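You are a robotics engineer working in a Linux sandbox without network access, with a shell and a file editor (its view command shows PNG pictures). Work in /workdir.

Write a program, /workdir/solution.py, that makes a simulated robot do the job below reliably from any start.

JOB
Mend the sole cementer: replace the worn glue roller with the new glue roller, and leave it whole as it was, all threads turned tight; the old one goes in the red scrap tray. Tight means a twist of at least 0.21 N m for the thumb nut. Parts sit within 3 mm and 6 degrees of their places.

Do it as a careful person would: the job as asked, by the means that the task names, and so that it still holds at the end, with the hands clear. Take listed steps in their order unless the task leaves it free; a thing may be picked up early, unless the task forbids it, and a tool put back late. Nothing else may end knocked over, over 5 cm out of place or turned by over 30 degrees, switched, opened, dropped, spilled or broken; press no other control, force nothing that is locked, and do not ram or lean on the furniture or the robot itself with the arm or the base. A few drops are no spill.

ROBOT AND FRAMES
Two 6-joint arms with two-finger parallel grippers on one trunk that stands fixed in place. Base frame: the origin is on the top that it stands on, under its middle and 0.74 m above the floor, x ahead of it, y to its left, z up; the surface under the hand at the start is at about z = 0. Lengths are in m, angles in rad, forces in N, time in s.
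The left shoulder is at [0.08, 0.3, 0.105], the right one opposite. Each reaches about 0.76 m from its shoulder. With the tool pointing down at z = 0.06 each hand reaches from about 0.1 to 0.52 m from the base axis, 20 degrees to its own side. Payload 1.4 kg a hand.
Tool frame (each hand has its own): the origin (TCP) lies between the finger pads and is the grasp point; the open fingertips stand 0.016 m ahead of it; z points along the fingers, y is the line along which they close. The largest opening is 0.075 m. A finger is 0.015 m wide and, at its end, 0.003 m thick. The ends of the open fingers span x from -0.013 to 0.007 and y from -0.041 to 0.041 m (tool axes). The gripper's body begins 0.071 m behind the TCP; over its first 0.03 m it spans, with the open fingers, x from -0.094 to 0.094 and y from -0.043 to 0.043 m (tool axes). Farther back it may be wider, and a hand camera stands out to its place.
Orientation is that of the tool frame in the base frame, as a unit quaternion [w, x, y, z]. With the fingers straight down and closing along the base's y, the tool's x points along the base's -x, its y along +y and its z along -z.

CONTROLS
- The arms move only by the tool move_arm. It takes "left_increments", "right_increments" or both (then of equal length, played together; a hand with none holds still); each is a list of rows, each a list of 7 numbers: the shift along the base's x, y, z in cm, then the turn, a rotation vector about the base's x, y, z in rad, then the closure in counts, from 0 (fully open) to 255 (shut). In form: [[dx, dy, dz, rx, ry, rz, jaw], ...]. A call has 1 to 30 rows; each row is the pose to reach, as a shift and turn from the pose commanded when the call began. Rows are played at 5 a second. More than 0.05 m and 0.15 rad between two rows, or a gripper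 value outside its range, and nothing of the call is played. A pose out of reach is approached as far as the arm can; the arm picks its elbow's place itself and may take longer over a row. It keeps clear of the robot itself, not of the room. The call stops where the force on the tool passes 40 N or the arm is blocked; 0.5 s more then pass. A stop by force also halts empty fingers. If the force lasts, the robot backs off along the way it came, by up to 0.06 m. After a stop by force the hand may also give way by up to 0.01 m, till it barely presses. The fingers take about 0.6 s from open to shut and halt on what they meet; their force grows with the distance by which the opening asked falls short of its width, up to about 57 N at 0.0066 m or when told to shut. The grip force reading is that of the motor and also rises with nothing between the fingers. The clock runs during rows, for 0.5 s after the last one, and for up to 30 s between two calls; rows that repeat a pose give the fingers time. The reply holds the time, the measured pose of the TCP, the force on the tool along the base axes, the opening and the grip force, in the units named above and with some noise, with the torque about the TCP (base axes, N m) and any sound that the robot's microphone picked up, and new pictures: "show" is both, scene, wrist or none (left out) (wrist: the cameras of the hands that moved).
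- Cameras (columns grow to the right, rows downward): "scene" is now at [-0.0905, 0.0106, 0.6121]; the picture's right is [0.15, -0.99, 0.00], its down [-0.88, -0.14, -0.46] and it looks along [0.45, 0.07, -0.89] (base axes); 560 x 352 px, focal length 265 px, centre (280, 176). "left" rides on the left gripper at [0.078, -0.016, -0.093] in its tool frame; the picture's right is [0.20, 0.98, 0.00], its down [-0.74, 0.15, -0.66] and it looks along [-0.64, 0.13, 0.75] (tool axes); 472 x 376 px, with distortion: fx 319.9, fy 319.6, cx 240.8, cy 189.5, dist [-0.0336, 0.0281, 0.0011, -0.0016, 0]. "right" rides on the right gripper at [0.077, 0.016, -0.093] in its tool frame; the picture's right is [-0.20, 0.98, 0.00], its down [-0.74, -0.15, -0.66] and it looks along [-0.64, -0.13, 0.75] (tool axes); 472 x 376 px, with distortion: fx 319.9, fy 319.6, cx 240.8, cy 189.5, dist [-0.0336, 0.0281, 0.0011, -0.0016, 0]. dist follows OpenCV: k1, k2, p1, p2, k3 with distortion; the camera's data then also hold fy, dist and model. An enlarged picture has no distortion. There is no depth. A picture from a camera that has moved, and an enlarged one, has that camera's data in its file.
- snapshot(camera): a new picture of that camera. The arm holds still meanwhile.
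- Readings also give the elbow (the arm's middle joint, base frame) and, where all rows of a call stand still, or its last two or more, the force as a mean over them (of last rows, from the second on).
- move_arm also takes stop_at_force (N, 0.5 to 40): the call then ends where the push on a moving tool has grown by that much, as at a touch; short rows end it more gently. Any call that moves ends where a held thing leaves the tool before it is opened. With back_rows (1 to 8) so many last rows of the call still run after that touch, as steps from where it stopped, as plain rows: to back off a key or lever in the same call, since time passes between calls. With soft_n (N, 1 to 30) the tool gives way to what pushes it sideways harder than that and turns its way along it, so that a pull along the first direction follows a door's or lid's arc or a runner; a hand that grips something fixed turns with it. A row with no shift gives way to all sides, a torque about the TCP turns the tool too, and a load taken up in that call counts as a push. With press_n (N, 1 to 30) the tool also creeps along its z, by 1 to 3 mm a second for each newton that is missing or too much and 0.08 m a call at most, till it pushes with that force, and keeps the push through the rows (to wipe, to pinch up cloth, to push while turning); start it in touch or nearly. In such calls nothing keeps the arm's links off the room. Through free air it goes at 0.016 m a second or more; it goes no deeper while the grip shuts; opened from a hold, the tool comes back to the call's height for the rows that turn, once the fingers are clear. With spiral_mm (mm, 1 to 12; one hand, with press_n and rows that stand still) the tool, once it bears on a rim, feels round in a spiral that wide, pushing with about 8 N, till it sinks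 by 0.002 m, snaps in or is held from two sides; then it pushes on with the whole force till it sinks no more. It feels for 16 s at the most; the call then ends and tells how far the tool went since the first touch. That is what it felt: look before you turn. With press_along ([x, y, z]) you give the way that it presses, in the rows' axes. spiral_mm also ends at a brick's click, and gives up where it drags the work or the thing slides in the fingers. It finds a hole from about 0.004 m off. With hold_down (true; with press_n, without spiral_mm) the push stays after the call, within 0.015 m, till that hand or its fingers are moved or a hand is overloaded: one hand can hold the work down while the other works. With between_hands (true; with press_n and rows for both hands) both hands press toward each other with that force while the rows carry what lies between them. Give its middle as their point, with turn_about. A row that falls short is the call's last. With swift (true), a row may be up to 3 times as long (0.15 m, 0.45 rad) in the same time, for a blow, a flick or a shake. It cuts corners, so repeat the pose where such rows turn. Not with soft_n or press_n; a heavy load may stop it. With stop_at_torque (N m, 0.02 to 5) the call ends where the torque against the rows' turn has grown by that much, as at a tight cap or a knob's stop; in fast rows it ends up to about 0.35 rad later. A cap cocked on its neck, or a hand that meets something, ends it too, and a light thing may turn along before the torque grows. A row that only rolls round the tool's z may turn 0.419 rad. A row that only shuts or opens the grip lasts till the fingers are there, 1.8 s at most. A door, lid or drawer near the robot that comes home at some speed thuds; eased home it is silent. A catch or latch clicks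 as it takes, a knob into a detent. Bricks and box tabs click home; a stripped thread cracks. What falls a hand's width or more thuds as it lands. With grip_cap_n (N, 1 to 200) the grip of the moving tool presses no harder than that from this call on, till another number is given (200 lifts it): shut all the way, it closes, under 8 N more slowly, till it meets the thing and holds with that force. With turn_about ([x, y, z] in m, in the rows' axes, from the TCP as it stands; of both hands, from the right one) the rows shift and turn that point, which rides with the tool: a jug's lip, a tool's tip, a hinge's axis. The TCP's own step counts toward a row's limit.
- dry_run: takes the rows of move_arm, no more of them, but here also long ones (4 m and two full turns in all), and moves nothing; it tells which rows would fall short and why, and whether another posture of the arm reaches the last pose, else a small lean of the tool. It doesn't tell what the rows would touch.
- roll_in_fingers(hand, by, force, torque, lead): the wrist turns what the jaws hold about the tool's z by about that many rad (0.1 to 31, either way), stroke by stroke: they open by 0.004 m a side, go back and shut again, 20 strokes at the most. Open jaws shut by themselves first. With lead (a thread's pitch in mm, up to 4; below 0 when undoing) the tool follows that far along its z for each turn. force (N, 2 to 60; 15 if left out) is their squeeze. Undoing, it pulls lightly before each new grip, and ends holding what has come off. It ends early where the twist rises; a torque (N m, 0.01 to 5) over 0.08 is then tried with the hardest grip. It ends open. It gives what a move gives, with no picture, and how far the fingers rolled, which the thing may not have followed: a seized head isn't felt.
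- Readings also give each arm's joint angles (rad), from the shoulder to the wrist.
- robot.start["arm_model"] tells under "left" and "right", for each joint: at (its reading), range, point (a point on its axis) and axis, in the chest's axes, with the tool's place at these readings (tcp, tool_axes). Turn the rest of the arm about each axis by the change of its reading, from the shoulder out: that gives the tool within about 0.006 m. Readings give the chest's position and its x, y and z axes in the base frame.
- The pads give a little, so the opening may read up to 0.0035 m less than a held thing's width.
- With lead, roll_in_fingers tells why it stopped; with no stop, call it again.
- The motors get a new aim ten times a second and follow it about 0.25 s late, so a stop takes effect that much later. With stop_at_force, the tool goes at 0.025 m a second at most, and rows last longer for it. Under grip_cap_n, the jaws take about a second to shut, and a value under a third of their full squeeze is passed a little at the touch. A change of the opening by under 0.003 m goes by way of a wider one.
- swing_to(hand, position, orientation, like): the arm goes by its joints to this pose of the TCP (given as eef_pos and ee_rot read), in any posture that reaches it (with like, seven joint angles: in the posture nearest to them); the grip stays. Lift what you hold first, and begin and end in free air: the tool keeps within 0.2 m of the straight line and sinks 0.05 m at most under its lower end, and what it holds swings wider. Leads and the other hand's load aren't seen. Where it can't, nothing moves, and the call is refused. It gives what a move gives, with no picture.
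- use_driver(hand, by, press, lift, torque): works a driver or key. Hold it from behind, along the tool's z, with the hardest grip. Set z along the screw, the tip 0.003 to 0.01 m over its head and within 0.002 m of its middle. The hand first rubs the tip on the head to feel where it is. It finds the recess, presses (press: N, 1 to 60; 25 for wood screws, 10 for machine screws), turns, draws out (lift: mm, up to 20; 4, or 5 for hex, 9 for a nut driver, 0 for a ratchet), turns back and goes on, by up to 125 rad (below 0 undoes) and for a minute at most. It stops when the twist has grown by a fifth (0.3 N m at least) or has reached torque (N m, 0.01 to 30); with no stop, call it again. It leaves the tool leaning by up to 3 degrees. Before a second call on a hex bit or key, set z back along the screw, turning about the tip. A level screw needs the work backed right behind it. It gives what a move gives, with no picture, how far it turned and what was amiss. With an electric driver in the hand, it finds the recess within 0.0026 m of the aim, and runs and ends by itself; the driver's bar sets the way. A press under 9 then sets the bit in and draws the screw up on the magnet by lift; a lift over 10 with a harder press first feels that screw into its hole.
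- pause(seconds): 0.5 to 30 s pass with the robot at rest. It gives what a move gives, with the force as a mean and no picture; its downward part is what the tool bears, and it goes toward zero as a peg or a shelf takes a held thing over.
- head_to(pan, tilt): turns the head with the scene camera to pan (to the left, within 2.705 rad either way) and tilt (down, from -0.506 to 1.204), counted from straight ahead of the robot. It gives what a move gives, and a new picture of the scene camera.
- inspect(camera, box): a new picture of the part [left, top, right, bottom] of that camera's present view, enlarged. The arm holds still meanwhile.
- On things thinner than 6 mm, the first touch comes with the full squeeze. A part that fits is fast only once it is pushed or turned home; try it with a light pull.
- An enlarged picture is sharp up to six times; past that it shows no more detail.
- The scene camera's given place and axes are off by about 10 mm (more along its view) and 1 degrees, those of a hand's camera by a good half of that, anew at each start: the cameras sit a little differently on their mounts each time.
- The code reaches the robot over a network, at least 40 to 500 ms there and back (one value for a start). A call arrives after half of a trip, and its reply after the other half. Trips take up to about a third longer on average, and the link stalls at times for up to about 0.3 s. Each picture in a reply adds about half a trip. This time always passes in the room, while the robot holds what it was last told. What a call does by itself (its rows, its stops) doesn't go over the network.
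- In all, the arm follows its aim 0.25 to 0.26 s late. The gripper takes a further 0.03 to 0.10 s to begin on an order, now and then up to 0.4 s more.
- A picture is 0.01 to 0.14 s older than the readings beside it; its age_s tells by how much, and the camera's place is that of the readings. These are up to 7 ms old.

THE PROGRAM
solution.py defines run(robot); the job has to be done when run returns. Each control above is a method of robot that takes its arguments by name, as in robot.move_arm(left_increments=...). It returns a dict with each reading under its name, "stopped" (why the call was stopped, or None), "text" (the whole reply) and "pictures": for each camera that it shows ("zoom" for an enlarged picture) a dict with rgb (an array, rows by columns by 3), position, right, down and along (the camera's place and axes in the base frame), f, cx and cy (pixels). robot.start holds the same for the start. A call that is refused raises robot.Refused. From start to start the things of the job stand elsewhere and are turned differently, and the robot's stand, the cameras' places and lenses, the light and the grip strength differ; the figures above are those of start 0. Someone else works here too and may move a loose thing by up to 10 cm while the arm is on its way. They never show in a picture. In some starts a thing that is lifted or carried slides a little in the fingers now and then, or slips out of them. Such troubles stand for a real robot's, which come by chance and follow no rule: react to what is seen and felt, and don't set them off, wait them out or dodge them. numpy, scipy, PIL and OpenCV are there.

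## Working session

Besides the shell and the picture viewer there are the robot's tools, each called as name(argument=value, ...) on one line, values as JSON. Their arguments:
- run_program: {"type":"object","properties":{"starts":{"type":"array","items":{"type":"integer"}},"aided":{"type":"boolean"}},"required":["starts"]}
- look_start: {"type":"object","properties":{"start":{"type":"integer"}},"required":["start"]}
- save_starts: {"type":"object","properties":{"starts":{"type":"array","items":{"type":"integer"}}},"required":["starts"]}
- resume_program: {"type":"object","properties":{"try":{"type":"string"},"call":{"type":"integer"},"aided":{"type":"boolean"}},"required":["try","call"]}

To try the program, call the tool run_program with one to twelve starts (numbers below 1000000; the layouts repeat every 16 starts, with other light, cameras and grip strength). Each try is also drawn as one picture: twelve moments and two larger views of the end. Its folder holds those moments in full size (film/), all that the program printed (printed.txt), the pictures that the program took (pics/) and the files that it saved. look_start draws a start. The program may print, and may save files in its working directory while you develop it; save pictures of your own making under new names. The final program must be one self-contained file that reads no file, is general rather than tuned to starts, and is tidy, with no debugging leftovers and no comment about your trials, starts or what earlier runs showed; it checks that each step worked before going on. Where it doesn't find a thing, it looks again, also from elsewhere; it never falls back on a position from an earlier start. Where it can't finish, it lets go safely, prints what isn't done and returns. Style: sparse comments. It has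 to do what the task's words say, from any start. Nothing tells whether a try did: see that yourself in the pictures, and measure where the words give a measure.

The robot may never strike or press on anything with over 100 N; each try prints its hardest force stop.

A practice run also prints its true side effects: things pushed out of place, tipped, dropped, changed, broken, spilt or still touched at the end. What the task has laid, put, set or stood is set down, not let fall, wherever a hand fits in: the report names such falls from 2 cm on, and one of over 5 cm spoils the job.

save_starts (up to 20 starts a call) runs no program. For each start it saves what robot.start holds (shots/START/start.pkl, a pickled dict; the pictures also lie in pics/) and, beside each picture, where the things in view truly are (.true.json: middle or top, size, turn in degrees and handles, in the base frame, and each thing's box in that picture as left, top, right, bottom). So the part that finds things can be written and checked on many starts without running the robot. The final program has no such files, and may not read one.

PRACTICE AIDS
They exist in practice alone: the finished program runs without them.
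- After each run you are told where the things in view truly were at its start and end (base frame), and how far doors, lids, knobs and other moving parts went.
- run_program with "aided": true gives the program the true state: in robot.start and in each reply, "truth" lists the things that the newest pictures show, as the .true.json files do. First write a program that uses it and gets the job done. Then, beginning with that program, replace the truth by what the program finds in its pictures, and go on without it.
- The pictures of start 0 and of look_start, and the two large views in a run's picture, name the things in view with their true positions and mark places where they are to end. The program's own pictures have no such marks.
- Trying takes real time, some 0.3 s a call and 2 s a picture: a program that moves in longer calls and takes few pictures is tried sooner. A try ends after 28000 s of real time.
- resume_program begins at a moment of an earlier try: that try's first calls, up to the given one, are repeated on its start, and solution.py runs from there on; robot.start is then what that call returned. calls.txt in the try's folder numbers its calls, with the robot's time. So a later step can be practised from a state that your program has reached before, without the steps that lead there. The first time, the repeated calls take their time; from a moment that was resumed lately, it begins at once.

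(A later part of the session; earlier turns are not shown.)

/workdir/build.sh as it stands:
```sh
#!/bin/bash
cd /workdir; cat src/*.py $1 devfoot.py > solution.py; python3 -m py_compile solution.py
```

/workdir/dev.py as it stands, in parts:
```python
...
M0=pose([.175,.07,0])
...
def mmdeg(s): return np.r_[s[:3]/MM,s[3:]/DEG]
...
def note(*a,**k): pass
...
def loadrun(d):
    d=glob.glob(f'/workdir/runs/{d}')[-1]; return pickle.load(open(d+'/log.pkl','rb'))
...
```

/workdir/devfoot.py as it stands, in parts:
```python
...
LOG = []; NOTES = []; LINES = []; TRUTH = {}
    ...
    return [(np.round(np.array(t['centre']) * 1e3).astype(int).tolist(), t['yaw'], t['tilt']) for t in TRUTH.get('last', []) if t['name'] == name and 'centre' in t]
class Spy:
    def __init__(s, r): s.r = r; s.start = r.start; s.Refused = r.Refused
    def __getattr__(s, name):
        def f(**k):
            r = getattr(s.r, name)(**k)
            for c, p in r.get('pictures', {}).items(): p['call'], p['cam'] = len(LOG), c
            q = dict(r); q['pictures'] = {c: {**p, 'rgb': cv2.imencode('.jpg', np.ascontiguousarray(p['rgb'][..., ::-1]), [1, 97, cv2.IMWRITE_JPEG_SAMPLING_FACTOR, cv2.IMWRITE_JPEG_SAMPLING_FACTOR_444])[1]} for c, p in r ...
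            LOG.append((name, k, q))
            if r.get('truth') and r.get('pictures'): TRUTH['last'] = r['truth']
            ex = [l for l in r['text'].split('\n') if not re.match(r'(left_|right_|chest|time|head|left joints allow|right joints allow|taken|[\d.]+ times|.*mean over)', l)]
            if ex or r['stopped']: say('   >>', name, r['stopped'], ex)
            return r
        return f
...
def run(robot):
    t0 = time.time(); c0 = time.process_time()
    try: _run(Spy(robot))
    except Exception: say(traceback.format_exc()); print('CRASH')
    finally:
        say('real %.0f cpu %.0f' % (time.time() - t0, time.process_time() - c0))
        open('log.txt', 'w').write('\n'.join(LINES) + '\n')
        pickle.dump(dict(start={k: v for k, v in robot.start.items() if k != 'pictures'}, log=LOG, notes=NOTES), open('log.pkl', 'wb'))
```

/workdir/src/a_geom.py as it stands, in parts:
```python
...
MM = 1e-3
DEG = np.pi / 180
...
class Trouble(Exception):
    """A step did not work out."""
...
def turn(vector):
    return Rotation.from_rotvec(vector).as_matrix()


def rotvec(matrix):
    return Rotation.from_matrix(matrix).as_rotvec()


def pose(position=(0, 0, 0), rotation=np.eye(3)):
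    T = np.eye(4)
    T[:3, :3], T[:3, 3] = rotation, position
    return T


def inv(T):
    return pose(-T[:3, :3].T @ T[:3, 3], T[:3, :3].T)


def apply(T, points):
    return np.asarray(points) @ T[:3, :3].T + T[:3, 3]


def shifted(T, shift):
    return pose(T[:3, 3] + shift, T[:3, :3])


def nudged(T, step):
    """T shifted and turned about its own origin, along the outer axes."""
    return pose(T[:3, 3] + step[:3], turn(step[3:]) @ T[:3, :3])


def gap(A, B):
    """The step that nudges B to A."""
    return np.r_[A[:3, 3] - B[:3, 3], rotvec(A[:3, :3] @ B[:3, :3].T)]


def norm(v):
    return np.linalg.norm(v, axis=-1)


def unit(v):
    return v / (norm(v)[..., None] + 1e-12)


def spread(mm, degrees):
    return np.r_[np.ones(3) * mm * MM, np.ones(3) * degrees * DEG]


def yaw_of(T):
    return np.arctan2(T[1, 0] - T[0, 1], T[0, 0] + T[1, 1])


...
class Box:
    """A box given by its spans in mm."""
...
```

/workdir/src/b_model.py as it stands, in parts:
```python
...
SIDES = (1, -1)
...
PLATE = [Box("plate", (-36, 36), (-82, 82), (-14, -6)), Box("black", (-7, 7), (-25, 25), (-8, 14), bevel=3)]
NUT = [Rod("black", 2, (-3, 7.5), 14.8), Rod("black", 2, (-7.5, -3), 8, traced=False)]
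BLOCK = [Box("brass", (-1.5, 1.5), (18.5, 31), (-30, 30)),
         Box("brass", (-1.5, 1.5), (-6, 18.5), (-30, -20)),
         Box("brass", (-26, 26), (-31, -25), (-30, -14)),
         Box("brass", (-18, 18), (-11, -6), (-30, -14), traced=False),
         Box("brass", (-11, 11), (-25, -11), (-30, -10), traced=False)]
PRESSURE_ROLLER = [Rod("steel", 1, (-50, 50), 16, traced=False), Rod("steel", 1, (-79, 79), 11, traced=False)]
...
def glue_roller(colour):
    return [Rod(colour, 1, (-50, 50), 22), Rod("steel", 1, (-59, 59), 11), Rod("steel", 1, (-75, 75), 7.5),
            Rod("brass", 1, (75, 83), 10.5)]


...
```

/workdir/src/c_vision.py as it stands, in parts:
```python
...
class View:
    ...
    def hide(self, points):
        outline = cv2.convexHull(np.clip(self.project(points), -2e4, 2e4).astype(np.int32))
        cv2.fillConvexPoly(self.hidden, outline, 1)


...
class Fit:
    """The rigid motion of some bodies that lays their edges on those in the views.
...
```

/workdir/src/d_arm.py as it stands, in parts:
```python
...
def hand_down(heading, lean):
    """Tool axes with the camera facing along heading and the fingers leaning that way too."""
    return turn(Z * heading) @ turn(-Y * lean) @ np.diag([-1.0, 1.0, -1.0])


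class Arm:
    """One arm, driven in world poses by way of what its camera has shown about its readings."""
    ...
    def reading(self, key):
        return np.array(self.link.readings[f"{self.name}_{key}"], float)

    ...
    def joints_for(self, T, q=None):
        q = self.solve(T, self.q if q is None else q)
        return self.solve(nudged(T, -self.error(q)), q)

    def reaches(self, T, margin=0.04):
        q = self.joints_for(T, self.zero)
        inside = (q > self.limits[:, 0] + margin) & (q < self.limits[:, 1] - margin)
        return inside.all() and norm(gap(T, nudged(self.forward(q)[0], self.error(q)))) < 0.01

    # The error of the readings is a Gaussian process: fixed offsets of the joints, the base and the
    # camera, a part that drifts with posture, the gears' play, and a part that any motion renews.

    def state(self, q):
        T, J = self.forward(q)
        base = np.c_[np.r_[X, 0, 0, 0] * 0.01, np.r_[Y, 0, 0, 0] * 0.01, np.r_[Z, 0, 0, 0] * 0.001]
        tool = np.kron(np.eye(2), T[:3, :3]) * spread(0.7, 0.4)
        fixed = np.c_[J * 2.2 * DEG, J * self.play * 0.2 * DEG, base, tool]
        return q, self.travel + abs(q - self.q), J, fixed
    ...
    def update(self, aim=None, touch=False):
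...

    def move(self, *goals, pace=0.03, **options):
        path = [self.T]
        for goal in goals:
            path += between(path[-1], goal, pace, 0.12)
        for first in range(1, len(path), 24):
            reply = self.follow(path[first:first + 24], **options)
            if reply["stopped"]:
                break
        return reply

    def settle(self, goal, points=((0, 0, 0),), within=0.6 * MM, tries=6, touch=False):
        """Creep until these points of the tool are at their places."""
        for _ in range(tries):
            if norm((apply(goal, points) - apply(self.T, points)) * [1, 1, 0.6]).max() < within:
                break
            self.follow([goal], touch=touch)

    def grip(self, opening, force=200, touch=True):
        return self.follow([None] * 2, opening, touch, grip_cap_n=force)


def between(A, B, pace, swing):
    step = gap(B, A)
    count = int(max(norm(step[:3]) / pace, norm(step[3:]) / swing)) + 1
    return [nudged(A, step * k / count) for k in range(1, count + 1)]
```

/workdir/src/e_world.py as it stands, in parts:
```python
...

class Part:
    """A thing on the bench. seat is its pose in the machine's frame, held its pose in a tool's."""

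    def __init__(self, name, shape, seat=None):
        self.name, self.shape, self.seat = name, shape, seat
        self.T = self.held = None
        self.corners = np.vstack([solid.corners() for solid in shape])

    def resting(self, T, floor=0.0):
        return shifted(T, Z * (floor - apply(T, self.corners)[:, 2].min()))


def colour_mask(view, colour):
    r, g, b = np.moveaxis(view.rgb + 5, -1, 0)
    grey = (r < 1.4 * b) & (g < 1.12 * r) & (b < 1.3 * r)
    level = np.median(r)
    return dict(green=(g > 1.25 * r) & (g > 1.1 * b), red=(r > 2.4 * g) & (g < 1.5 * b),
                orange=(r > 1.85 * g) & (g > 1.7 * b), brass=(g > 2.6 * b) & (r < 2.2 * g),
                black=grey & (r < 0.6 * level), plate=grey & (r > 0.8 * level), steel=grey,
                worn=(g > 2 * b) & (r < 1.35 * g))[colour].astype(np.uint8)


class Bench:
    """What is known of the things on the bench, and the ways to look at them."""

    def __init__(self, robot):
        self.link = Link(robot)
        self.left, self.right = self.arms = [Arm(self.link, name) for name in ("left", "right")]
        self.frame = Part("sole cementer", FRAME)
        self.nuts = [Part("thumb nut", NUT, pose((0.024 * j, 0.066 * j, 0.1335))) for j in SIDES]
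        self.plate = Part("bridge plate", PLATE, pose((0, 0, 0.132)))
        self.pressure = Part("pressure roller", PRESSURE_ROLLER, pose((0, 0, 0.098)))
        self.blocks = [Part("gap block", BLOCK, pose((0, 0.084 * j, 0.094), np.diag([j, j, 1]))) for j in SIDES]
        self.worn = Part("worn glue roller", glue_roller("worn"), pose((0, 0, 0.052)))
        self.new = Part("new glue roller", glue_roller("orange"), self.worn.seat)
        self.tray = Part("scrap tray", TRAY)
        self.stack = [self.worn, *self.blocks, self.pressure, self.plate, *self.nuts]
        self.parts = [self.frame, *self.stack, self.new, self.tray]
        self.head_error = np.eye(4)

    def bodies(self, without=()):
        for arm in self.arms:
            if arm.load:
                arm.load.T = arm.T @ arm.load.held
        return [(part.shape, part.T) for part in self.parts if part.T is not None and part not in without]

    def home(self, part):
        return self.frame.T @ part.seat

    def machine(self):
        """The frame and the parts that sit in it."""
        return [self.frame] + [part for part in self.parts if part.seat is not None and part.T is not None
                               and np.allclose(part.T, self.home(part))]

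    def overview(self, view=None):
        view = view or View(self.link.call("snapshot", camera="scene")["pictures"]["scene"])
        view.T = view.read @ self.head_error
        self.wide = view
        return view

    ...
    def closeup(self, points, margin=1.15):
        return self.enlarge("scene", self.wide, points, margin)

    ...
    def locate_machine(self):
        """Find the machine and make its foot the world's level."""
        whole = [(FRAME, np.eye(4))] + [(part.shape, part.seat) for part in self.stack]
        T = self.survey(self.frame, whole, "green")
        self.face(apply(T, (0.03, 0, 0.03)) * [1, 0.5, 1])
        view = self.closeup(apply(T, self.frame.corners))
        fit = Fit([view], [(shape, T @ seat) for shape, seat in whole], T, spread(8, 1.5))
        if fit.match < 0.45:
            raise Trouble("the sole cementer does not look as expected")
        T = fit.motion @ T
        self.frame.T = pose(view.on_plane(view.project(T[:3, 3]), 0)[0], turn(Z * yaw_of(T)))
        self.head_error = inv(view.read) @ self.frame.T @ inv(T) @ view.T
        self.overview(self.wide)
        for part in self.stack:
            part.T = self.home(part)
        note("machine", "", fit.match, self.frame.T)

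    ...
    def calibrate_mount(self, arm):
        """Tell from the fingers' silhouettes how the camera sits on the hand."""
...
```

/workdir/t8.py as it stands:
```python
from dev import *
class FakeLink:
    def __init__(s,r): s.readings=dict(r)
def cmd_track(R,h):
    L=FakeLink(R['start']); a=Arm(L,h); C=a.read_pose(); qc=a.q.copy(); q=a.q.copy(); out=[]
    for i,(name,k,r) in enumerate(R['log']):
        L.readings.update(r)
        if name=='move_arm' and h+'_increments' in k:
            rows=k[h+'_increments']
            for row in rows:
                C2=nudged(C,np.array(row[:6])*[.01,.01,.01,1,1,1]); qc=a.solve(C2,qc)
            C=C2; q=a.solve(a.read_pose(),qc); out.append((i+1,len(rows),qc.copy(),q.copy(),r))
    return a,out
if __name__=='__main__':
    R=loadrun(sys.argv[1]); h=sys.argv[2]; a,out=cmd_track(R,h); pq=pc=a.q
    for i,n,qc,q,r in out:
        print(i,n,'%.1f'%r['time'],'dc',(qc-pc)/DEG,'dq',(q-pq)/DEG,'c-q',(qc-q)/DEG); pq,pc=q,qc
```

View /workdir/tmp/b.png

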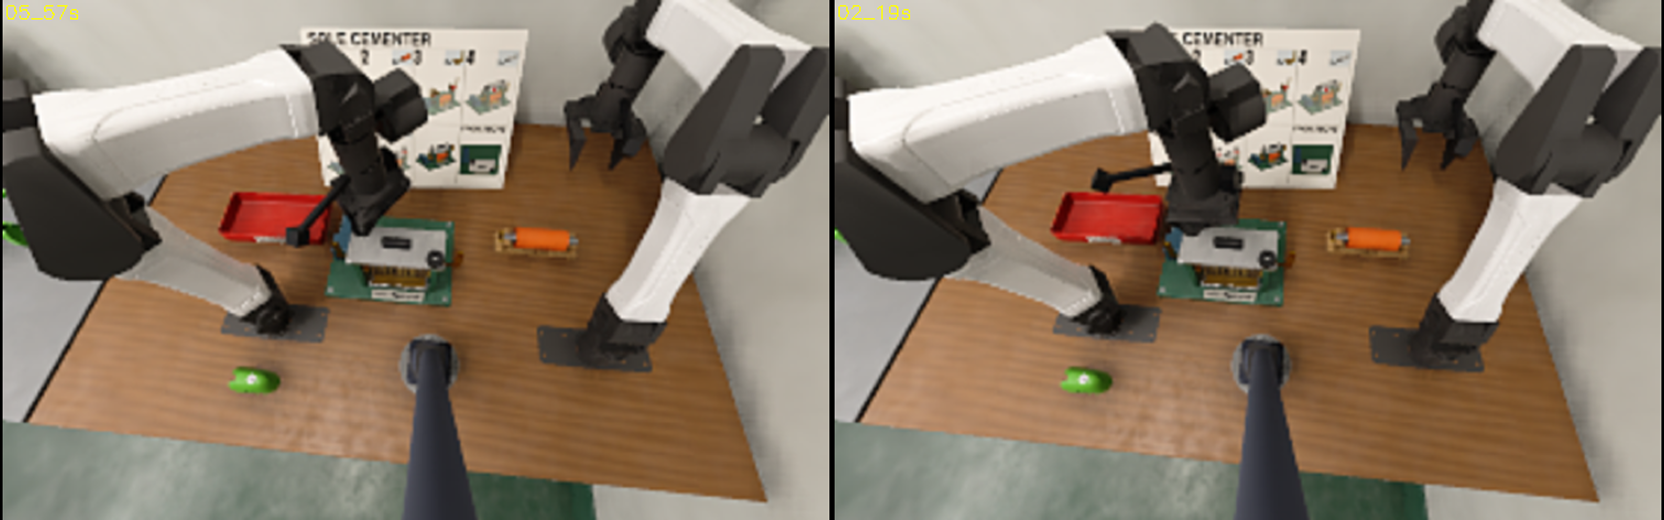

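```bash
cd /workdir && cat > t9.py <<'E'
from t8 import *
import json
for s in range(16):
    t=json.load(open(glob.glob(f'shots/{s}/pics/*scene.true.json')[0])); t=t if isinstance(t,list) else t.get('things',t)
    l=[x for x in t if x['name']=='leaflet'][0]; tr=[x for x in t if x['name']=='scrap tray']
    c=np.array(l['centre'][:2]); a=l['yaw']*DEG; u=np.array([np.cos(a),np.sin(a)]); v=np.array([-u[1],u[0]]); v*=np.sign(v[0])
    print(s,'leaflet front',((c-v*.0965+u*.21)*1e3).round(),((c-v*.0965-u*.21)*1e3).round(),[(x['centre'],x['yaw']) for x in tr],[x['name'] for x in t if x['name'] not in ('leaflet','scrap tray','red scrap tray','thumb nut','gap block','bridge plate','new glue roller','worn glue roller','heel block','pressure roller')])
R=loadrun('010_start6'); L=FakeLink(R['start']); A={h:Arm(L,h) for h in ('left','right')}
print(A['left'].limits.T)
for h,p in (('left',(.199,.136,.1345)),('right',(.151,.004,.1345)),('left',(.151,.004,.1345))):
  for lean in (0,6,12):
   for dz in (0,.012,.025):
    ok=[]
    for hd in range(-250,251,10):
        Rr=hand_down(hd*DEG,lean*DEG); T=pose(np.array(p)+Z*dz-Rr@[0,0,.011],Rr); a=A[h]
        c=-50 if h=='left' else 70
        if abs(hd-c)<150 and a.reaches(T): ok.append(hd)
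    print(h,p,lean,dz,ok[:1],ok[-1:],len(ok))
E
python3 t9.py
```

```text
0 leaflet front [ 442. -123.] [442. 297.] [([0.262, 0.386, 0.018], -124.0)] []
1 leaflet front [445. -57.] [430. 363.] [([0.226, 0.383, 0.018], -117.0)] []
2 leaflet front [407. -16.] [443. 403.] [([0.272, 0.414, 0.018], -79.0)] []
3 leaflet front [ 399. -168.] [450. 249.] [([0.286, 0.376, 0.018], -89.0)] []
4 leaflet front [ 449. -252.] [383. 163.] [([0.379, 0.39, 0.018], -106.0)] []
5 leaflet front [422. -49.] [393. 370.] [([0.245, 0.396, 0.018], -96.0)] []
6 leaflet front [ 417. -144.] [388. 275.] [([0.281, 0.352, 0.018], -88.0)] []
7 leaflet front [ 412. -100.] [434. 320.] [([0.262, 0.409, 0.018], -92.0)] []
8 leaflet front [442. -66.] [442. 354.] [([0.338, 0.359, 0.018], -102.0)] []
9 leaflet front [425. -99.] [374. 318.] [([0.232, 0.4, 0.018], -68.0)] []
10 leaflet front [ 434. -202.] [434. 218.] [([0.309, 0.386, 0.018], -113.0)] []
11 leaflet front [433. -80.] [382. 337.] [([0.248, 0.392, 0.018], -81.0)] []
12 leaflet front [421. -62.] [450. 357.] [([0.249, 0.405, 0.018], -107.0)] []
13 leaflet front [ 451. -209.] [422. 210.] [([0.245, 0.425, 0.018], -73.0)] []
14 leaflet front [ 427. -177.] [405. 243.] [([0.312, 0.396, 0.018], -75.0)] []
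15 leaflet front [ 415. -239.] [422. 181.] [([0.354, 0.397, 0.018], -70.0)] []
[[-2.58 -1.54  0.03 -1.54  0.03 -2.06]
 [ 3.02  2.06  3.05  1.54  3.11  2.06]]
left (0.199, 0.136, 0.1345) 0 0 [-170] [70] 25
left (0.199, 0.136, 0.1345) 0 0.012 [-170] [70] 25
left (0.199, 0.136, 0.1345) 0 0.025 [] [] 0
left (0.199, 0.136, 0.1345) 6 0 [-170] [70] 25
left (0.199, 0.136, 0.1345) 6 0.012 [-150] [50] 21
left (0.199, 0.136, 0.1345) 6 0.025 [-120] [20] 15
left (0.199, 0.136, 0.1345) 12 0 [-150] [50] 21
left (0.199, 0.136, 0.1345) 12 0.012 [-140] [40] 19
left (0.199, 0.136, 0.1345) 12 0.025 [-120] [20] 15
right (0.151, 0.004, 0.1345) 0 0 [-40] [170] 22
right (0.151, 0.004, 0.1345) 0 0.012 [-40] [170] 13
right (0.151, 0.004, 0.1345) 0 0.025 [] [] 0
right (0.151, 0.004, 0.1345) 6 0 [-40] [170] 22
right (0.151, 0.004, 0.1345) 6 0.012 [-30] [170] 21
right (0.151, 0.004, 0.1345) 6 0.025 [10] [140] 14
right (0.151, 0.004, 0.1345) 12 0 [-30] [170] 21
right (0.151, 0.004, 0.1345) 12 0.012 [-20] [160] 19
right (0.151, 0.004, 0.1345) 12 0.025 [0] [150] 16
left (0.151, 0.004, 0.1345) 0 0 [-170] [50] 23
left (0.151, 0.004, 0.1345) 0 0.012 [-170] [50] 17
left (0.151, 0.004, 0.1345) 0 0.025 [] [] 0
left (0.151, 0.004, 0.1345) 6 0 [-170] [40] 22
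left (0.151, 0.004, 0.1345) 6 0.012 [-170] [30] 21
left (0.151, 0.004, 0.1345) 6 0.025 [-140] [0] 15
left (0.151, 0.004, 0.1345) 12 0 [-170] [30] 21
left (0.151, 0.004, 0.1345) 12 0.012 [-160] [20] 19
left (0.151, 0.004, 0.1345) 12 0.025 [-150] [0] 16
```

```bash
cd /workdir && python3 - <<'E'
import re
s=open('src/d_arm.py').read()
old=s[s.index("    def move(self"):s.index("def between")]
new='''    def move(self, *goals, pace=0.03, **options):
        path = [self.T]
        for goal in goals:
            path += between(path[-1], goal, pace, 0.13)
        for stretch in np.array_split(path[1:], (len(path) + 25) // 27):
            reply = self.follow(stretch, **options)
            if reply["stopped"]:
                raise Trouble(f"the {self.name} arm was stopped: {reply['stopped']}")
        return reply

    def settle(self, goal, points=((0, 0, 0),), within=1.0 * MM, tries=4):
        """Creep until these points of the tool are at their places."""
        for _ in range(tries):
            if norm((apply(goal, points) - apply(self.T, points)) * [1, 1, 0.6]).max() < within:
                break
            self.follow([goal])

    def grip(self, opening, force=200):
        return self.follow([None] * 2, opening, True, grip_cap_n=force)


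'''
s=s.replace(old,new)
s=s.replace('''    # The error of the readings''','''    def tipped(self, T, angle):
        """T with the fingers leaning farther away from the shoulder, which lets the arm reach higher."""
        return nudged(T, np.r_[0, 0, 0, unit(np.cross(T[:3, 3] - self.shoulder, Z)) * angle])

    def bearing(self, point):
        return np.arctan2(*(point - self.shoulder)[1::-1])

    # The error of the readings''')
open('src/d_arm.py','w').write(s)

s=open('src/b_model.py').read()
s+='''

def hand(width):
    """Boxes round the fingers, the gripper's body and the camera."""
    half = width / 2 / MM
    steps = [((-13, 7), 5, (8, 16)), ((-26, 7), 7, (-5, 8)), ((-40, 7), 12, (-21, -5)), ((-75, 7), 25, (-71, -21))]
    return [*[Box("black", x, (j * half, j * (half + thick)), z) for x, thick, z in steps for j in SIDES],
            Box("black", (-94, 10), (-50, 50), (-120, -71)), Box("black", (63, 93), (-31, 31), (-115, -85))]
'''
open('src/b_model.py','w').write(s)

s=open('src/e_world.py').read()
old=s[s.index("class Part"):s.index("def colour_mask")]
new='''class Part:
    """A thing on the bench.

    seat is its pose in the machine's frame, held its pose in the tool's, and axis the one it is round about.
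    The tool's point pad goes to its point handle, where it is width thick. depth is the way into its seat.
    """

    def __init__(self, name, shape, seat=None, axis=None, handle=(0, 0, 0), pad=(-6, 0, 3), lean=20, width=0, depth=0):
        self.name, self.shape, self.seat, self.axis = name, shape, seat, axis
        self.handle, self.pad = np.array(handle) * MM, np.array(pad) * MM
        self.lean, self.width, self.depth = lean * DEG, width * MM, depth * MM
        self.T = self.held = None
        self.seated = False
        self.corners = np.vstack([solid.corners() for solid in shape])

    def resting(self, T, floor=0.0):
        return shifted(T, Z * (floor - apply(T, self.corners)[:, 2].min()))

    def grasp(self, heading):
        """The tool's pose in the part's frame."""
        R = hand_down(heading, self.lean)
        return pose(self.handle - R @ self.pad, R)

    def aligned(self, T, like):
        """T spun about the part's own axis to come nearest to another pose."""
        if self.axis is None:
            return T
        a, b = like[:3, :3] @ self.axis, T[:3, :3] @ self.axis
        return pose(T[:3, 3], turn(unit(np.cross(a, b)) * np.arccos(np.clip(a @ b, -1, 1))) @ like[:3, :3])


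'''
s=s.replace(old,new)
old=s[s.index("        self.nuts = "):s.index("        self.tray = ")]
new='''        self.nuts = [Part("thumb nut", NUT, pose((0.024 * j, 0.066 * j, 0.1335)), Z,
                          handle=(0, 0, 1), pad=(0, 0, 11), lean=6, width=29.5, depth=12) for j in SIDES]
        self.plate = Part("bridge plate", PLATE, pose((0, 0, 0.132)),
                          handle=(0, 0, 4), pad=(-3, 0, 10), lean=10, width=14, depth=20)
        self.pressure = Part("pressure roller", PRESSURE_ROLLER, pose((0, 0, 0.098)), Y, width=32, depth=32)
        self.blocks = [Part("gap block", BLOCK, pose((0, 0.084 * j, 0.094), np.diag([j, j, 1])),
                            handle=(0, 25, 13), pad=(-3, 0, 3), width=3, depth=55) for j in SIDES]
        self.worn, self.new = (Part(f"{state} glue roller", glue_roller(colour), pose((0, 0, 0.052)), Y,
                                    width=44, depth=75) for state, colour in (("worn", "worn"), ("new", "orange")))
'''
s=s.replace(old,new)
old=s[s.index("        return [self.frame] + [part"):s.index("    def overview")]
s=s.replace(old,"        return [self.frame] + [part for part in self.parts if part.seated]\n\n")
s=s.replace("            part.T = self.home(part)\n","            part.T, part.seated = self.home(part), True\n")
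s=s.rstrip()+'''

    def watch(self, part):
        """A close view from the head of a part at the machine, set right by the machine in it."""
        view = self.closeup(np.r_[apply(part.T, part.corners), apply(self.frame.T, self.frame.corners)], 1.05)
        machine = [other for other in self.machine() if other is not part]
        fit = Fit([view], [(other.shape, other.T) for other in machine], self.frame.T, spread(1, 0.15),
                  self.bodies(machine) + [(hand(arm.width), arm.T) for arm in self.arms], search=False)
        view.T = inv(fit.motion) @ view.T
        for arm in self.arms:
            for solid in hand(arm.width):
                view.hide(apply(arm.T, solid.corners()))
        note("watch", "", fit.match, pose(fit.step[:3], turn(fit.step[3:])))
        return view

    def measure(self, part, views, doubt):
        """Fit a part to the views; tell whether it was there."""
        others = self.bodies([part])
        fit = Fit(views, [(part.shape, part.T)], part.T @ pose(part.handle), doubt, others)
        found = fit.match > 0.45 and fit.count > 8
        for view in views:
            note("measure", f"{part.name} n={fit.count:.0f}", fit.match, pose(fit.step[:3], turn(fit.step[3:])), view, [(part.shape, fit.motion @ part.T)], others)
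        if found:
            part.T = part.aligned(fit.motion @ part.T, part.T)
            for arm in self.arms:
                if arm.load is part:
                    part.held = inv(arm.T) @ part.T
        check(self, part)
        return found
'''
open('src/e_world.py','w').write(s)
E
cat > src/f_job.py <<'E'


# ---------------------------------------------------------------- handling

def extents(bodies):
    corners = [apply(T, solid.corners()) for shape, T in bodies for solid in shape]
    return np.array([points.min(0) for points in corners]), np.array([points.max(0) for points in corners])


class Mechanic(Bench):
    """Takes parts out of the machine and puts them back."""

    PITCH = 1.25 * MM

    def headroom(self, arm, T, obstacles):
        """How far the hand and its load, at T, are above whatever is under them."""
        low, high = extents([(hand(arm.width), T)] + ([(arm.load.shape, T @ arm.load.held)] if arm.load else []))
        over = ((low[:, None] < obstacles[1] + 0.012) & (high[:, None] > obstacles[0] - 0.012))[..., :2].all(-1)
        return (low[:, 2] - (over * obstacles[1][:, 2]).max(1)).min()

    def travel(self, arm, goal, opening=None, clearance=0.012):
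        """Go to above a pose, over everything in between, leaning the hand where the height needs it."""
        obstacles = extents(self.bodies([arm.load]))
        way = [arm.T] + between(arm.T, goal, 0.02, 0.12)
        tips = np.zeros(len(way))
        for _ in range(14):
            path = [arm.tipped(T, tip) for T, tip in zip(way, tips)]
            heights = hump([T[2, 3] + max(0, clearance - self.headroom(arm, T, obstacles)) for T in path])
            path = [shifted(T, Z * (height - T[2, 3])) for T, height in zip(path, heights)]
            short = np.array([not arm.reaches(T) for T in path])
            if not short.any():
                say("travel", arm.name, "top %.0f tip %.0f %.0f %.0f" % (heights.max() / MM, tips[0] / DEG, tips.max() / DEG, tips[-1] / DEG))
                return arm.move(*path, opening=opening)
            tips = hump(tips + short * 3 * DEG)
        raise Trouble(f"a place is out of the {arm.name} arm's reach")

    def rest(self, arm):
        self.travel(arm, pose(arm.shoulder * [1, 1, 0] + (0.22, 0.03 * arm.side, 0.17), hand_down(0, 10 * DEG)))

    def get_bearings(self, arm):
        """Look at the machine from three sides to learn how far the arm's readings are off."""
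        self.calibrate_mount(arm)
        middle = self.frame.T[:3, 3]
        for aside, swing in ((0, -20), (0.03, 35), (-0.04, -50)):
            heading = arm.bearing(middle) + arm.side * swing * DEG
            place = middle + turn(Z * arm.bearing(middle)) @ (-0.035, -arm.side * aside, 0.2)
            self.travel(arm, pose(place, hand_down(heading, 15 * DEG)), clearance=0.02 if arm.sightings else 0.045)
            self.sight(arm)
        if len(arm.sightings) < 2:
            raise Trouble(f"the {arm.name} hand's camera does not find the machine")

    def grasp(self, arm, part):
        if part in self.nuts:
            return part.grasp(arm.bearing(part.T[:3, 3]) - yaw_of(part.T))
        return part.grasp(-np.pi / 2 * (1 if part in self.blocks else arm.side))

    def reach_for(self, arm, part):
        """Bring the open fingers round a part."""
        grasp = self.grasp(arm, part)
        self.travel(arm, part.T @ grasp, opening=part.width + 0.018)
        view = self.sight(arm)
        if not part.seated:
            self.measure(part, [view], spread([8, 8, 3], [2, 2, 8]))
            self.travel(arm, part.T @ grasp)
            self.measure(part, [self.sight(arm)], spread([3, 3, 2], [2, 2, 3]))
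        goal = part.T @ grasp
        above = shifted(goal, Z * min(0.02, arm.T[2, 3] - goal[2, 3]))
        arm.move(above, goal, pace=0.015)
        self.sight(arm)
        arm.settle(goal, [part.pad])

    def take(self, arm, part):
        self.reach_for(arm, part)
        self.seize(arm, part)
        seated, part.seated = part.seated, False
        arm.load, part.held = part, inv(arm.T) @ part.T
        self.lift(arm, part.depth + 0.004 if seated else 0.02)
        self.measure(part, [self.sight(arm)] + ([self.watch(part)] if seated else []), spread(2, 3))

    def seize(self, arm, part, force=200):
        arm.grip(0, force)
        say("seized", part.name, arm.width, arm.reading("gripper_force"))
        if not -0.0045 < arm.width - part.width < 0.003:
            say("WIDTH?")

    def lift(self, arm, height):
        start = arm.T
        for rise in np.linspace(0, height, int(height / 0.02) + 2)[1:]:
            arm.move(shifted(start, Z * rise), pace=0.008, touch=True)
            say("lift", mmdeg(gap(arm.T, shifted(start, Z * rise))), arm.reading("contact_force"), arm.width)

    def set_down(self, arm, T):
        part = arm.load
        goal = T @ inv(part.held)
        self.travel(arm, goal)
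        self.measure(part, [self.sight(arm)], spread(1, 2))
        goal = T @ inv(part.held)
        arm.move(shifted(goal, Z * 0.008), pace=0.015)
        arm.settle(shifted(goal, Z * 0.006), within=1.5 * MM, tries=2)
        for sink in np.arange(0.003, 0.025, 0.003):
            arm.move(shifted(goal, -Z * sink), pace=0.004, touch=True)
            say("down", sink, mmdeg(gap(arm.T, goal)), arm.reading("contact_force"))
            if arm.T[2, 3] - goal[2, 3] + sink > 0.003:
                break
        self.let_go(arm)

    def let_go(self, arm):
        part = arm.load
        arm.move(arm.T, touch=True)
        part.T, arm.load = arm.T @ part.held, None
        arm.grip(part.width + 0.016)
        self.travel(arm, arm.T)
        self.measure(part, [self.sight(arm)], spread(3, 3))

    def stroke(self, arm, nut, start, end, rise, **options):
        """Swing the hand about the stud, from one heading to another."""
        middle = arm.bearing(nut.T[:3, 3]) - yaw_of(nut.T)
        headings = np.linspace(start, end, int(abs(end - start) / 0.125) + 2)[1:]
        return arm.move(*[shifted(nut.T, Z * rise) @ nut.grasp(middle + heading) for heading in headings], **options)

    def unscrew(self, arm, nut):
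        self.reach_for(arm, nut)
        swing, heading = 88 * DEG, 0
        for count in range(40):
            self.stroke(arm, nut, heading, -swing, 0)
            if count % 4 == 0:
                self.sight(arm)
                say(truth("thumb nut"))
            self.stroke(arm, nut, -swing, -swing, 0)
            self.seize(arm, nut, 25)
            nut.held, level = inv(arm.T) @ nut.T, arm.T[2, 3]
            self.stroke(arm, nut, -swing, swing, 0.003, touch=True)
            say(count, "rose %.1f" % ((arm.T[2, 3] - level) / MM), arm.width, arm.reading("contact_force"))
            nut.T = shifted(nut.T, Z * self.PITCH * swing / np.pi)
            heading = swing
            if count >= 6:
                self.stroke(arm, nut, swing, swing, 0.009, touch=True)
                say(count, "pull %.1f" % ((arm.T[2, 3] - level) / MM), arm.width, arm.reading("contact_force"))
                if arm.T[2, 3] - level > 0.007:
                    break
                self.stroke(arm, nut, swing, swing, 0, touch=True)
            arm.grip(0.042)
        nut.seated, arm.load = False, nut
        nut.held = nut.aligned(nut.held, inv(nut.grasp(-arm.side * np.pi / 2)))
        self.travel(arm, self.home(nut) @ inv(nut.held))
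        self.measure(nut, [self.sight(arm), self.watch(nut)], spread(2, 3))

    def park(self, arm, part, x, y, floor=0):
        (self.unscrew if part in self.nuts else self.take)(arm, part)
        self.set_down(arm, part.resting(self.frame.T @ pose((x * MM, y * MM, 0), part.seat[:3, :3]), floor * MM))

    def steps(self):
        left, right = self.arms
        return [(self.locate_machine,), (self.get_bearings, left), (self.park, left, self.nuts[0], 170, -50), (self.rest, left),
                (self.get_bearings, right), (self.park, right, self.nuts[1], 170, -145), (self.rest, right),
                (self.park, left, self.plate, 100, -2, 12), (self.rest, left),
                (self.park, right, self.pressure, 0, -235), (self.park, right, self.blocks[1], 172, -235), (self.rest, right),
                (self.park, left, self.blocks[0], 172, 40)]


def run(robot):
    mechanic = Mechanic(robot)
    for step, *arguments in staged(mechanic, mechanic.steps()):
        step(*arguments)
E
cat >> src/a_geom.py <<'E'
E
python3 - <<'E'
s=open('/workdir/src/f_job.py').read()
s=s.replace('''class Mechanic''','''def hump(values):
    """The lowest profile over the values that only rises and then only falls."""
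    return np.minimum(np.maximum.accumulate(values), np.maximum.accumulate(values[::-1])[::-1])


class Mechanic''',1)
open('/workdir/src/f_job.py','w').write(s)
s=open('/workdir/devfoot.py').read()
s=s.replace("class Spy:",'''STATES = {}
def check(b, part):
    T = pose([.175, .07, 0]) @ inv(b.frame.T) @ part.T; c = apply(T, (part.corners.min(0) + part.corners.max(0)) / 2)
    ts = [t for t in TRUTH.get('last', []) if t['name'] == part.name and 'centre' in t]
    mine = f"at {c / MM} rot {rotvec(T[:3, :3]) / DEG}"
    if not ts: return say('   check', part.name, mine)
    t = min(ts, key=lambda t: norm(t['centre'] - c))
    say('   check', part.name, mine, 'err', (c - t['centre']) / MM, 'true yaw/tilt', t['yaw'], t['tilt'])
AK = 'q lead play travel opening sightings mount states inverse weights'.split()
def staged(b, steps):
    first = 0
    if globals().get('RESUME'):
        s = RESUME['state']; first = s['k']
        for a, d in zip(b.arms, s['arms']): a.__dict__.update(d); a.load = b.parts[d['load']] if d['load'] is not None else None
        for p, d in zip(b.parts, s['parts']): p.__dict__.update(d)
        b.__dict__.update(s['bench']); b.overview()
        first = RESUME.get('first', first)
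    for k, step in list(enumerate(list(steps) + [None]))[first:]:
        STATES[k] = copy.deepcopy(dict(k=k, call=len(LOG), readings={x: y for x, y in b.link.readings.items() if x != 'pictures'},
            bench={x: y for x, y in b.__dict__.items() if isinstance(y, np.ndarray)},
            arms=[{**{x: getattr(a, x) for x in AK if hasattr(a, x)}, 'load': b.parts.index(a.load) if a.load else None} for a in b.arms],
            parts=[{x: getattr(p, x) for x in ('T', 'held', 'seated')} for p in b.parts]))
        if step is None or k > globals().get('LAST', 99): return
        say(f"===== step {k} t={b.link.readings['time']}", [getattr(x, '__name__', None) or getattr(x, 'name', x) for x in step])
        yield step
class Spy:''')
s=s.replace("s.start = r.start;","s.start = {**RESUME['state']['readings'], **r.start} if globals().get('RESUME') else r.start;")
s=s.replace("notes=NOTES)","notes=NOTES, states=STATES)").replace("start={k: v for k, v in robot.start.items()","start={k: v for k, v in Spy(robot).start.items()")
s=s.replace("if r.get('truth') and r.get('pictures'): TRUTH['last'] = r['truth']","if name not in ('snapshot', 'inspect'): TRUTH['last'] = []\n            if r.get('truth') and r.get('pictures'): TRUTH['last'] = TRUTH.get('last', []) + [t for t in r['truth'] if t not in TRUTH.get('last', [])]")
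open('/workdir/devfoot.py','w').write(s)
E
cat > resume.py <<'E'
# resume.py RUNGLOB step [last] [first] -> writes res.py (give it to build.sh), prints the call number
import sys,glob,pickle,base64,zlib
d=glob.glob('runs/'+sys.argv[1])[-1]; R=pickle.load(open(d+'/log.pkl','rb')); s=R['states'][int(sys.argv[2])]
n=len(open(d+'/calls.txt').read().strip().split('\n')); last=int(open(d+'/calls.txt').read().strip().split('\n')[-1].split()[0])
D=dict(state=s)
if len(sys.argv)>4: D['first']=int(sys.argv[4])
open('res.py','w').write(f"\nimport pickle,base64,zlib\nRESUME=pickle.loads(zlib.decompress(base64.b64decode({base64.b64encode(zlib.compress(pickle.dumps(D)))!r})))\nLAST={sys.argv[3] if len(sys.argv)>3 else 99}\n")
print(d,'call',s['call']+last-len(R['log']))
E
cat >> dev.py <<'E'
def check(*a): pass
class FakeLink:
    def __init__(s,r): s.readings=dict(r)
class FakeRobot:
    def __init__(s,r): s.start=r
def restore(R,k):
    s=R['states'][k]; b=Mechanic(FakeRobot(s['readings']))
    for a,d in zip(b.arms,s['arms']): a.__dict__.update(d); a.load=b.parts[d['load']] if d['load'] is not None else None
    for p,d in zip(b.parts,s['parts']): p.__dict__.update(d)
    b.__dict__.update(s['bench']); return b
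E
cat > t10.py <<'E'
# kinematic dry check of the steps with a perfect fake robot
from dev import *
R=loadrun('010_start6'); b=Mechanic(FakeRobot(R['start'])); b.frame.T=M0
for p in b.stack: p.T=b.home(p); p.seated=True
b.new.T=pose((.269,-.21,.03),turn(X*7*DEG))
def follow(self,path,opening=None,touch=False,**o):
    for T in path:
        if T is not None:
            if not self.reaches(T): print('  UNREACHABLE',self.name,T[:3,3],self.joints_for(T))
            self.q=self.joints_for(T)
    if opening is not None: self.link.readings[self.name+'_width']=opening
    return dict(stopped=None)
Arm.follow=follow
def sight(a): a.sightings or setattr(a,'sightings',[]); 
b.sight=sight; b.watch=lambda p:None; b.measure=lambda *a:True; b.calibrate_mount=lambda a:True
def say(*a):
    if a[0]=='travel': print(*a)
def truth(n): pass
for st,*ar in b.steps()[1:]:
    t=time.time(); print(st.__name__,[getattr(x,'name',x) for x in ar])
    try: st(*ar)
    except Trouble as e: print('TROUBLE',e)
    print('   %.1fs'%(time.time()-t))
E
python3 t10.py
```

```text
get_bearings ['left']
travel left top 205 tip 0 6 0
travel left top 208 tip 0 0 0
travel left top 208 tip 0 3 3
TROUBLE the left hand's camera does not find the machine
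   0.2s
park ['left', 'thumb nut', 170, -50]
travel left top 200 tip 0 0 0Traceback (most recent call last):
  File "/workdir/t10.py", line 21, in <module>
    try: st(*ar)
         ~~^^^^^
  File "/workdir/src/f_job.py", line 154, in park
    (self.unscrew if part in self.nuts else self.take)(arm, part)
    ~~~~~~~~~~~~~~~~~~~~~~~~~~~~~~~~~~~~~~~~~~~~~~~~~~^^^^^^^^^^^
  File "/workdir/src/f_job.py", line 133, in unscrew
    say(truth("thumb nut"))
        ^^^^^
NameError: name 'truth' is not defined
```

```bash
cd /workdir && sed -i 's/^from dev import \*/exec(open("dev.py").read())/' t10.py && python3 t10.py
```

```text
get_bearings ['left']
travel left top 205 tip 0 6 0
travel left top 208 tip 0 0 0
travel left top 208 tip 0 3 3
TROUBLE the left hand's camera does not find the machine
   0.2s
park ['left', 'thumb nut', 170, -50]
travel left top 200 tip 0 0 0
travel left top 170 tip 3 3 0
travel left top 169 tip 0 0 0
travel left top 41 tip 0 0 0
   0.8s
rest ['left']
travel left top 170 tip 0 0 0
   0.1s
get_bearings ['right']
travel right top 203 tip 0 0 0
travel right top 208 tip 0 3 3
travel right top 209 tip 0 6 6
TROUBLE the right hand's camera does not find the machine
   0.2s
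park ['right', 'thumb nut', 170, -145]
travel right top 207 tip 0 0 0
travel right top 170 tip 3 3 0
travel right top 169 tip 0 0 0
travel right top 29 tip 0 0 0
   0.9s
rest ['right']
travel right top 170 tip 0 0 0
   0.1s
park ['left', 'bridge plate', 100, -2, 12]
travel left top 175 tip 0 0 0
travel left top 177 tip 0 0 0
travel left top 45 tip 0 0 0
   0.1s
rest ['left']
travel left top 170 tip 0 0 0
   0.0s
park ['right', 'pressure roller', 0, -235]
travel right top 170 tip 0 0 0
travel right top 167 tip 0 0 0
travel right top 37 tip 0 0 0
   0.2s
park ['right', 'gap block', 172, -235]
travel right top 148 tip 0 0 0
travel right top 195 tip 0 0 0
travel right top 65 tip 0 0 0
   0.1s
rest ['right']
travel right top 170 tip 0 0 0
   0.0s
park ['left', 'gap block', 172, 40]
travel left top 170 tip 0 0 0
travel left top 195 tip 0 0 0
travel left top 65 tip 0 0 0
   0.1s
```

```bash
cd /workdir && ./build.sh
```

```text
(no output)
```

run_program(starts=[6,1], aided=true)

```text
start 6: the program ran to its end; ended at 598 s after 318 calls; force stops 0; side effects: none; picture: runs/011_start6/film.png
truly, at the start (base frame, m): new glue roller middle [0.269, -0.206, 0.03], turned -90.0 degrees; bridge plate middle [0.175, 0.07, 0.132], turned -90.0 degrees; gap block middle [0.175, -0.014, 0.094], turned -90.0 degrees; gap block middle [0.175, 0.154, 0.094], turned 90.0 degrees; thumb nut middle [0.151, 0.004, 0.134], turned -90.0 degrees; thumb nut middle [0.199, 0.136, 0.134], turned -90.0 degrees; worn glue roller middle [0.175, 0.074, 0.052], turned -90.0 degrees; red scrap tray top [0.281, 0.352, 0.004], turned -88.0 degrees; scrap tray middle [0.281, 0.352, 0.018], turned -88.0 degrees; leaflet middle [0.499, 0.072, 0.133], turned -86.0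 degrees; heel block middle [-0.05, 0.29, 0.032], turned 179.0 degrees
truly, at the end (base frame, m): new glue roller middle [0.269, -0.206, 0.03], turned -90.0 degrees; pressure roller middle [0.173, -0.164, 0.017], turned -91.0 degrees; bridge plate middle [0.275, 0.069, 0.026], turned -90.0 degrees; gap block middle [0.35, -0.162, 0.03], turned -90.0 degrees; gap block middle [0.348, 0.109, 0.03], turned 90.0 degrees; thumb nut middle [0.348, -0.078, 0.008], turned -25.0 degrees; thumb nut middle [0.343, 0.025, 0.008], turned -72.0 degrees; worn glue roller middle [0.175, 0.074, 0.052], turned -90.0 degrees; red scrap tray top [0.281, 0.352, 0.004], turned -88.0 degrees; leaflet middle [0.499, 0.072, 0.133], turned -86.0 degrees; scrap tray middle [0.281, 0.352, 0.018], turned -88.0 degrees; heel block middle [-0.05, 0.29, 0.032], turned 179.0 degrees

start 1: the program ran to its end; ended at 709 s after 304 calls; force stops 0; side effects: none; picture: runs/011_start1/film.png
truly, at the start (base frame, m): new glue roller middle [0.269, -0.206, 0.03], turned -90.0 degrees; bridge plate middle [0.175, 0.07, 0.132], turned -90.0 degrees; gap block middle [0.175, -0.014, 0.094], turned -90.0 degrees; gap block middle [0.175, 0.154, 0.094], turned 90.0 degrees; thumb nut middle [0.151, 0.004, 0.134], turned -90.0 degrees; thumb nut middle [0.199, 0.136, 0.134], turned -90.0 degrees; worn glue roller middle [0.175, 0.074, 0.052], turned -90.0 degrees; leaflet middle [0.534, 0.156, 0.133], turned -88.0 degrees; scrap tray middle [0.226, 0.383, 0.018], turned -117.0 degrees
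truly, at the end (base frame, m): new glue roller middle [0.269, -0.206, 0.03], turned -90.0 degrees; pressure roller middle [0.176, -0.169, 0.017], turned -90.0 degrees; bridge plate middle [0.275, 0.069, 0.026], turned -90.0 degrees; gap block middle [0.35, -0.167, 0.03], turned -90.0 degrees; gap block middle [0.346, 0.11, 0.03], turned 90.0 degrees; thumb nut middle [0.348, -0.079, 0.008], turned -26.0 degrees; thumb nut middle [0.343, 0.023, 0.008], turned -72.0 degrees; worn glue roller middle [0.175, 0.074, 0.052], turned -90.0 degrees; red scrap tray top [0.226, 0.383, 0.004], turned -117.0 degrees; leaflet middle [0.534, 0.156, 0.133], turned -88.0 degrees; scrap tray middle [0.226, 0.383, 0.018], turned -117.0 degrees; heel block middle [-0.05, 0.29, 0.032], turned 179.0 degrees
```

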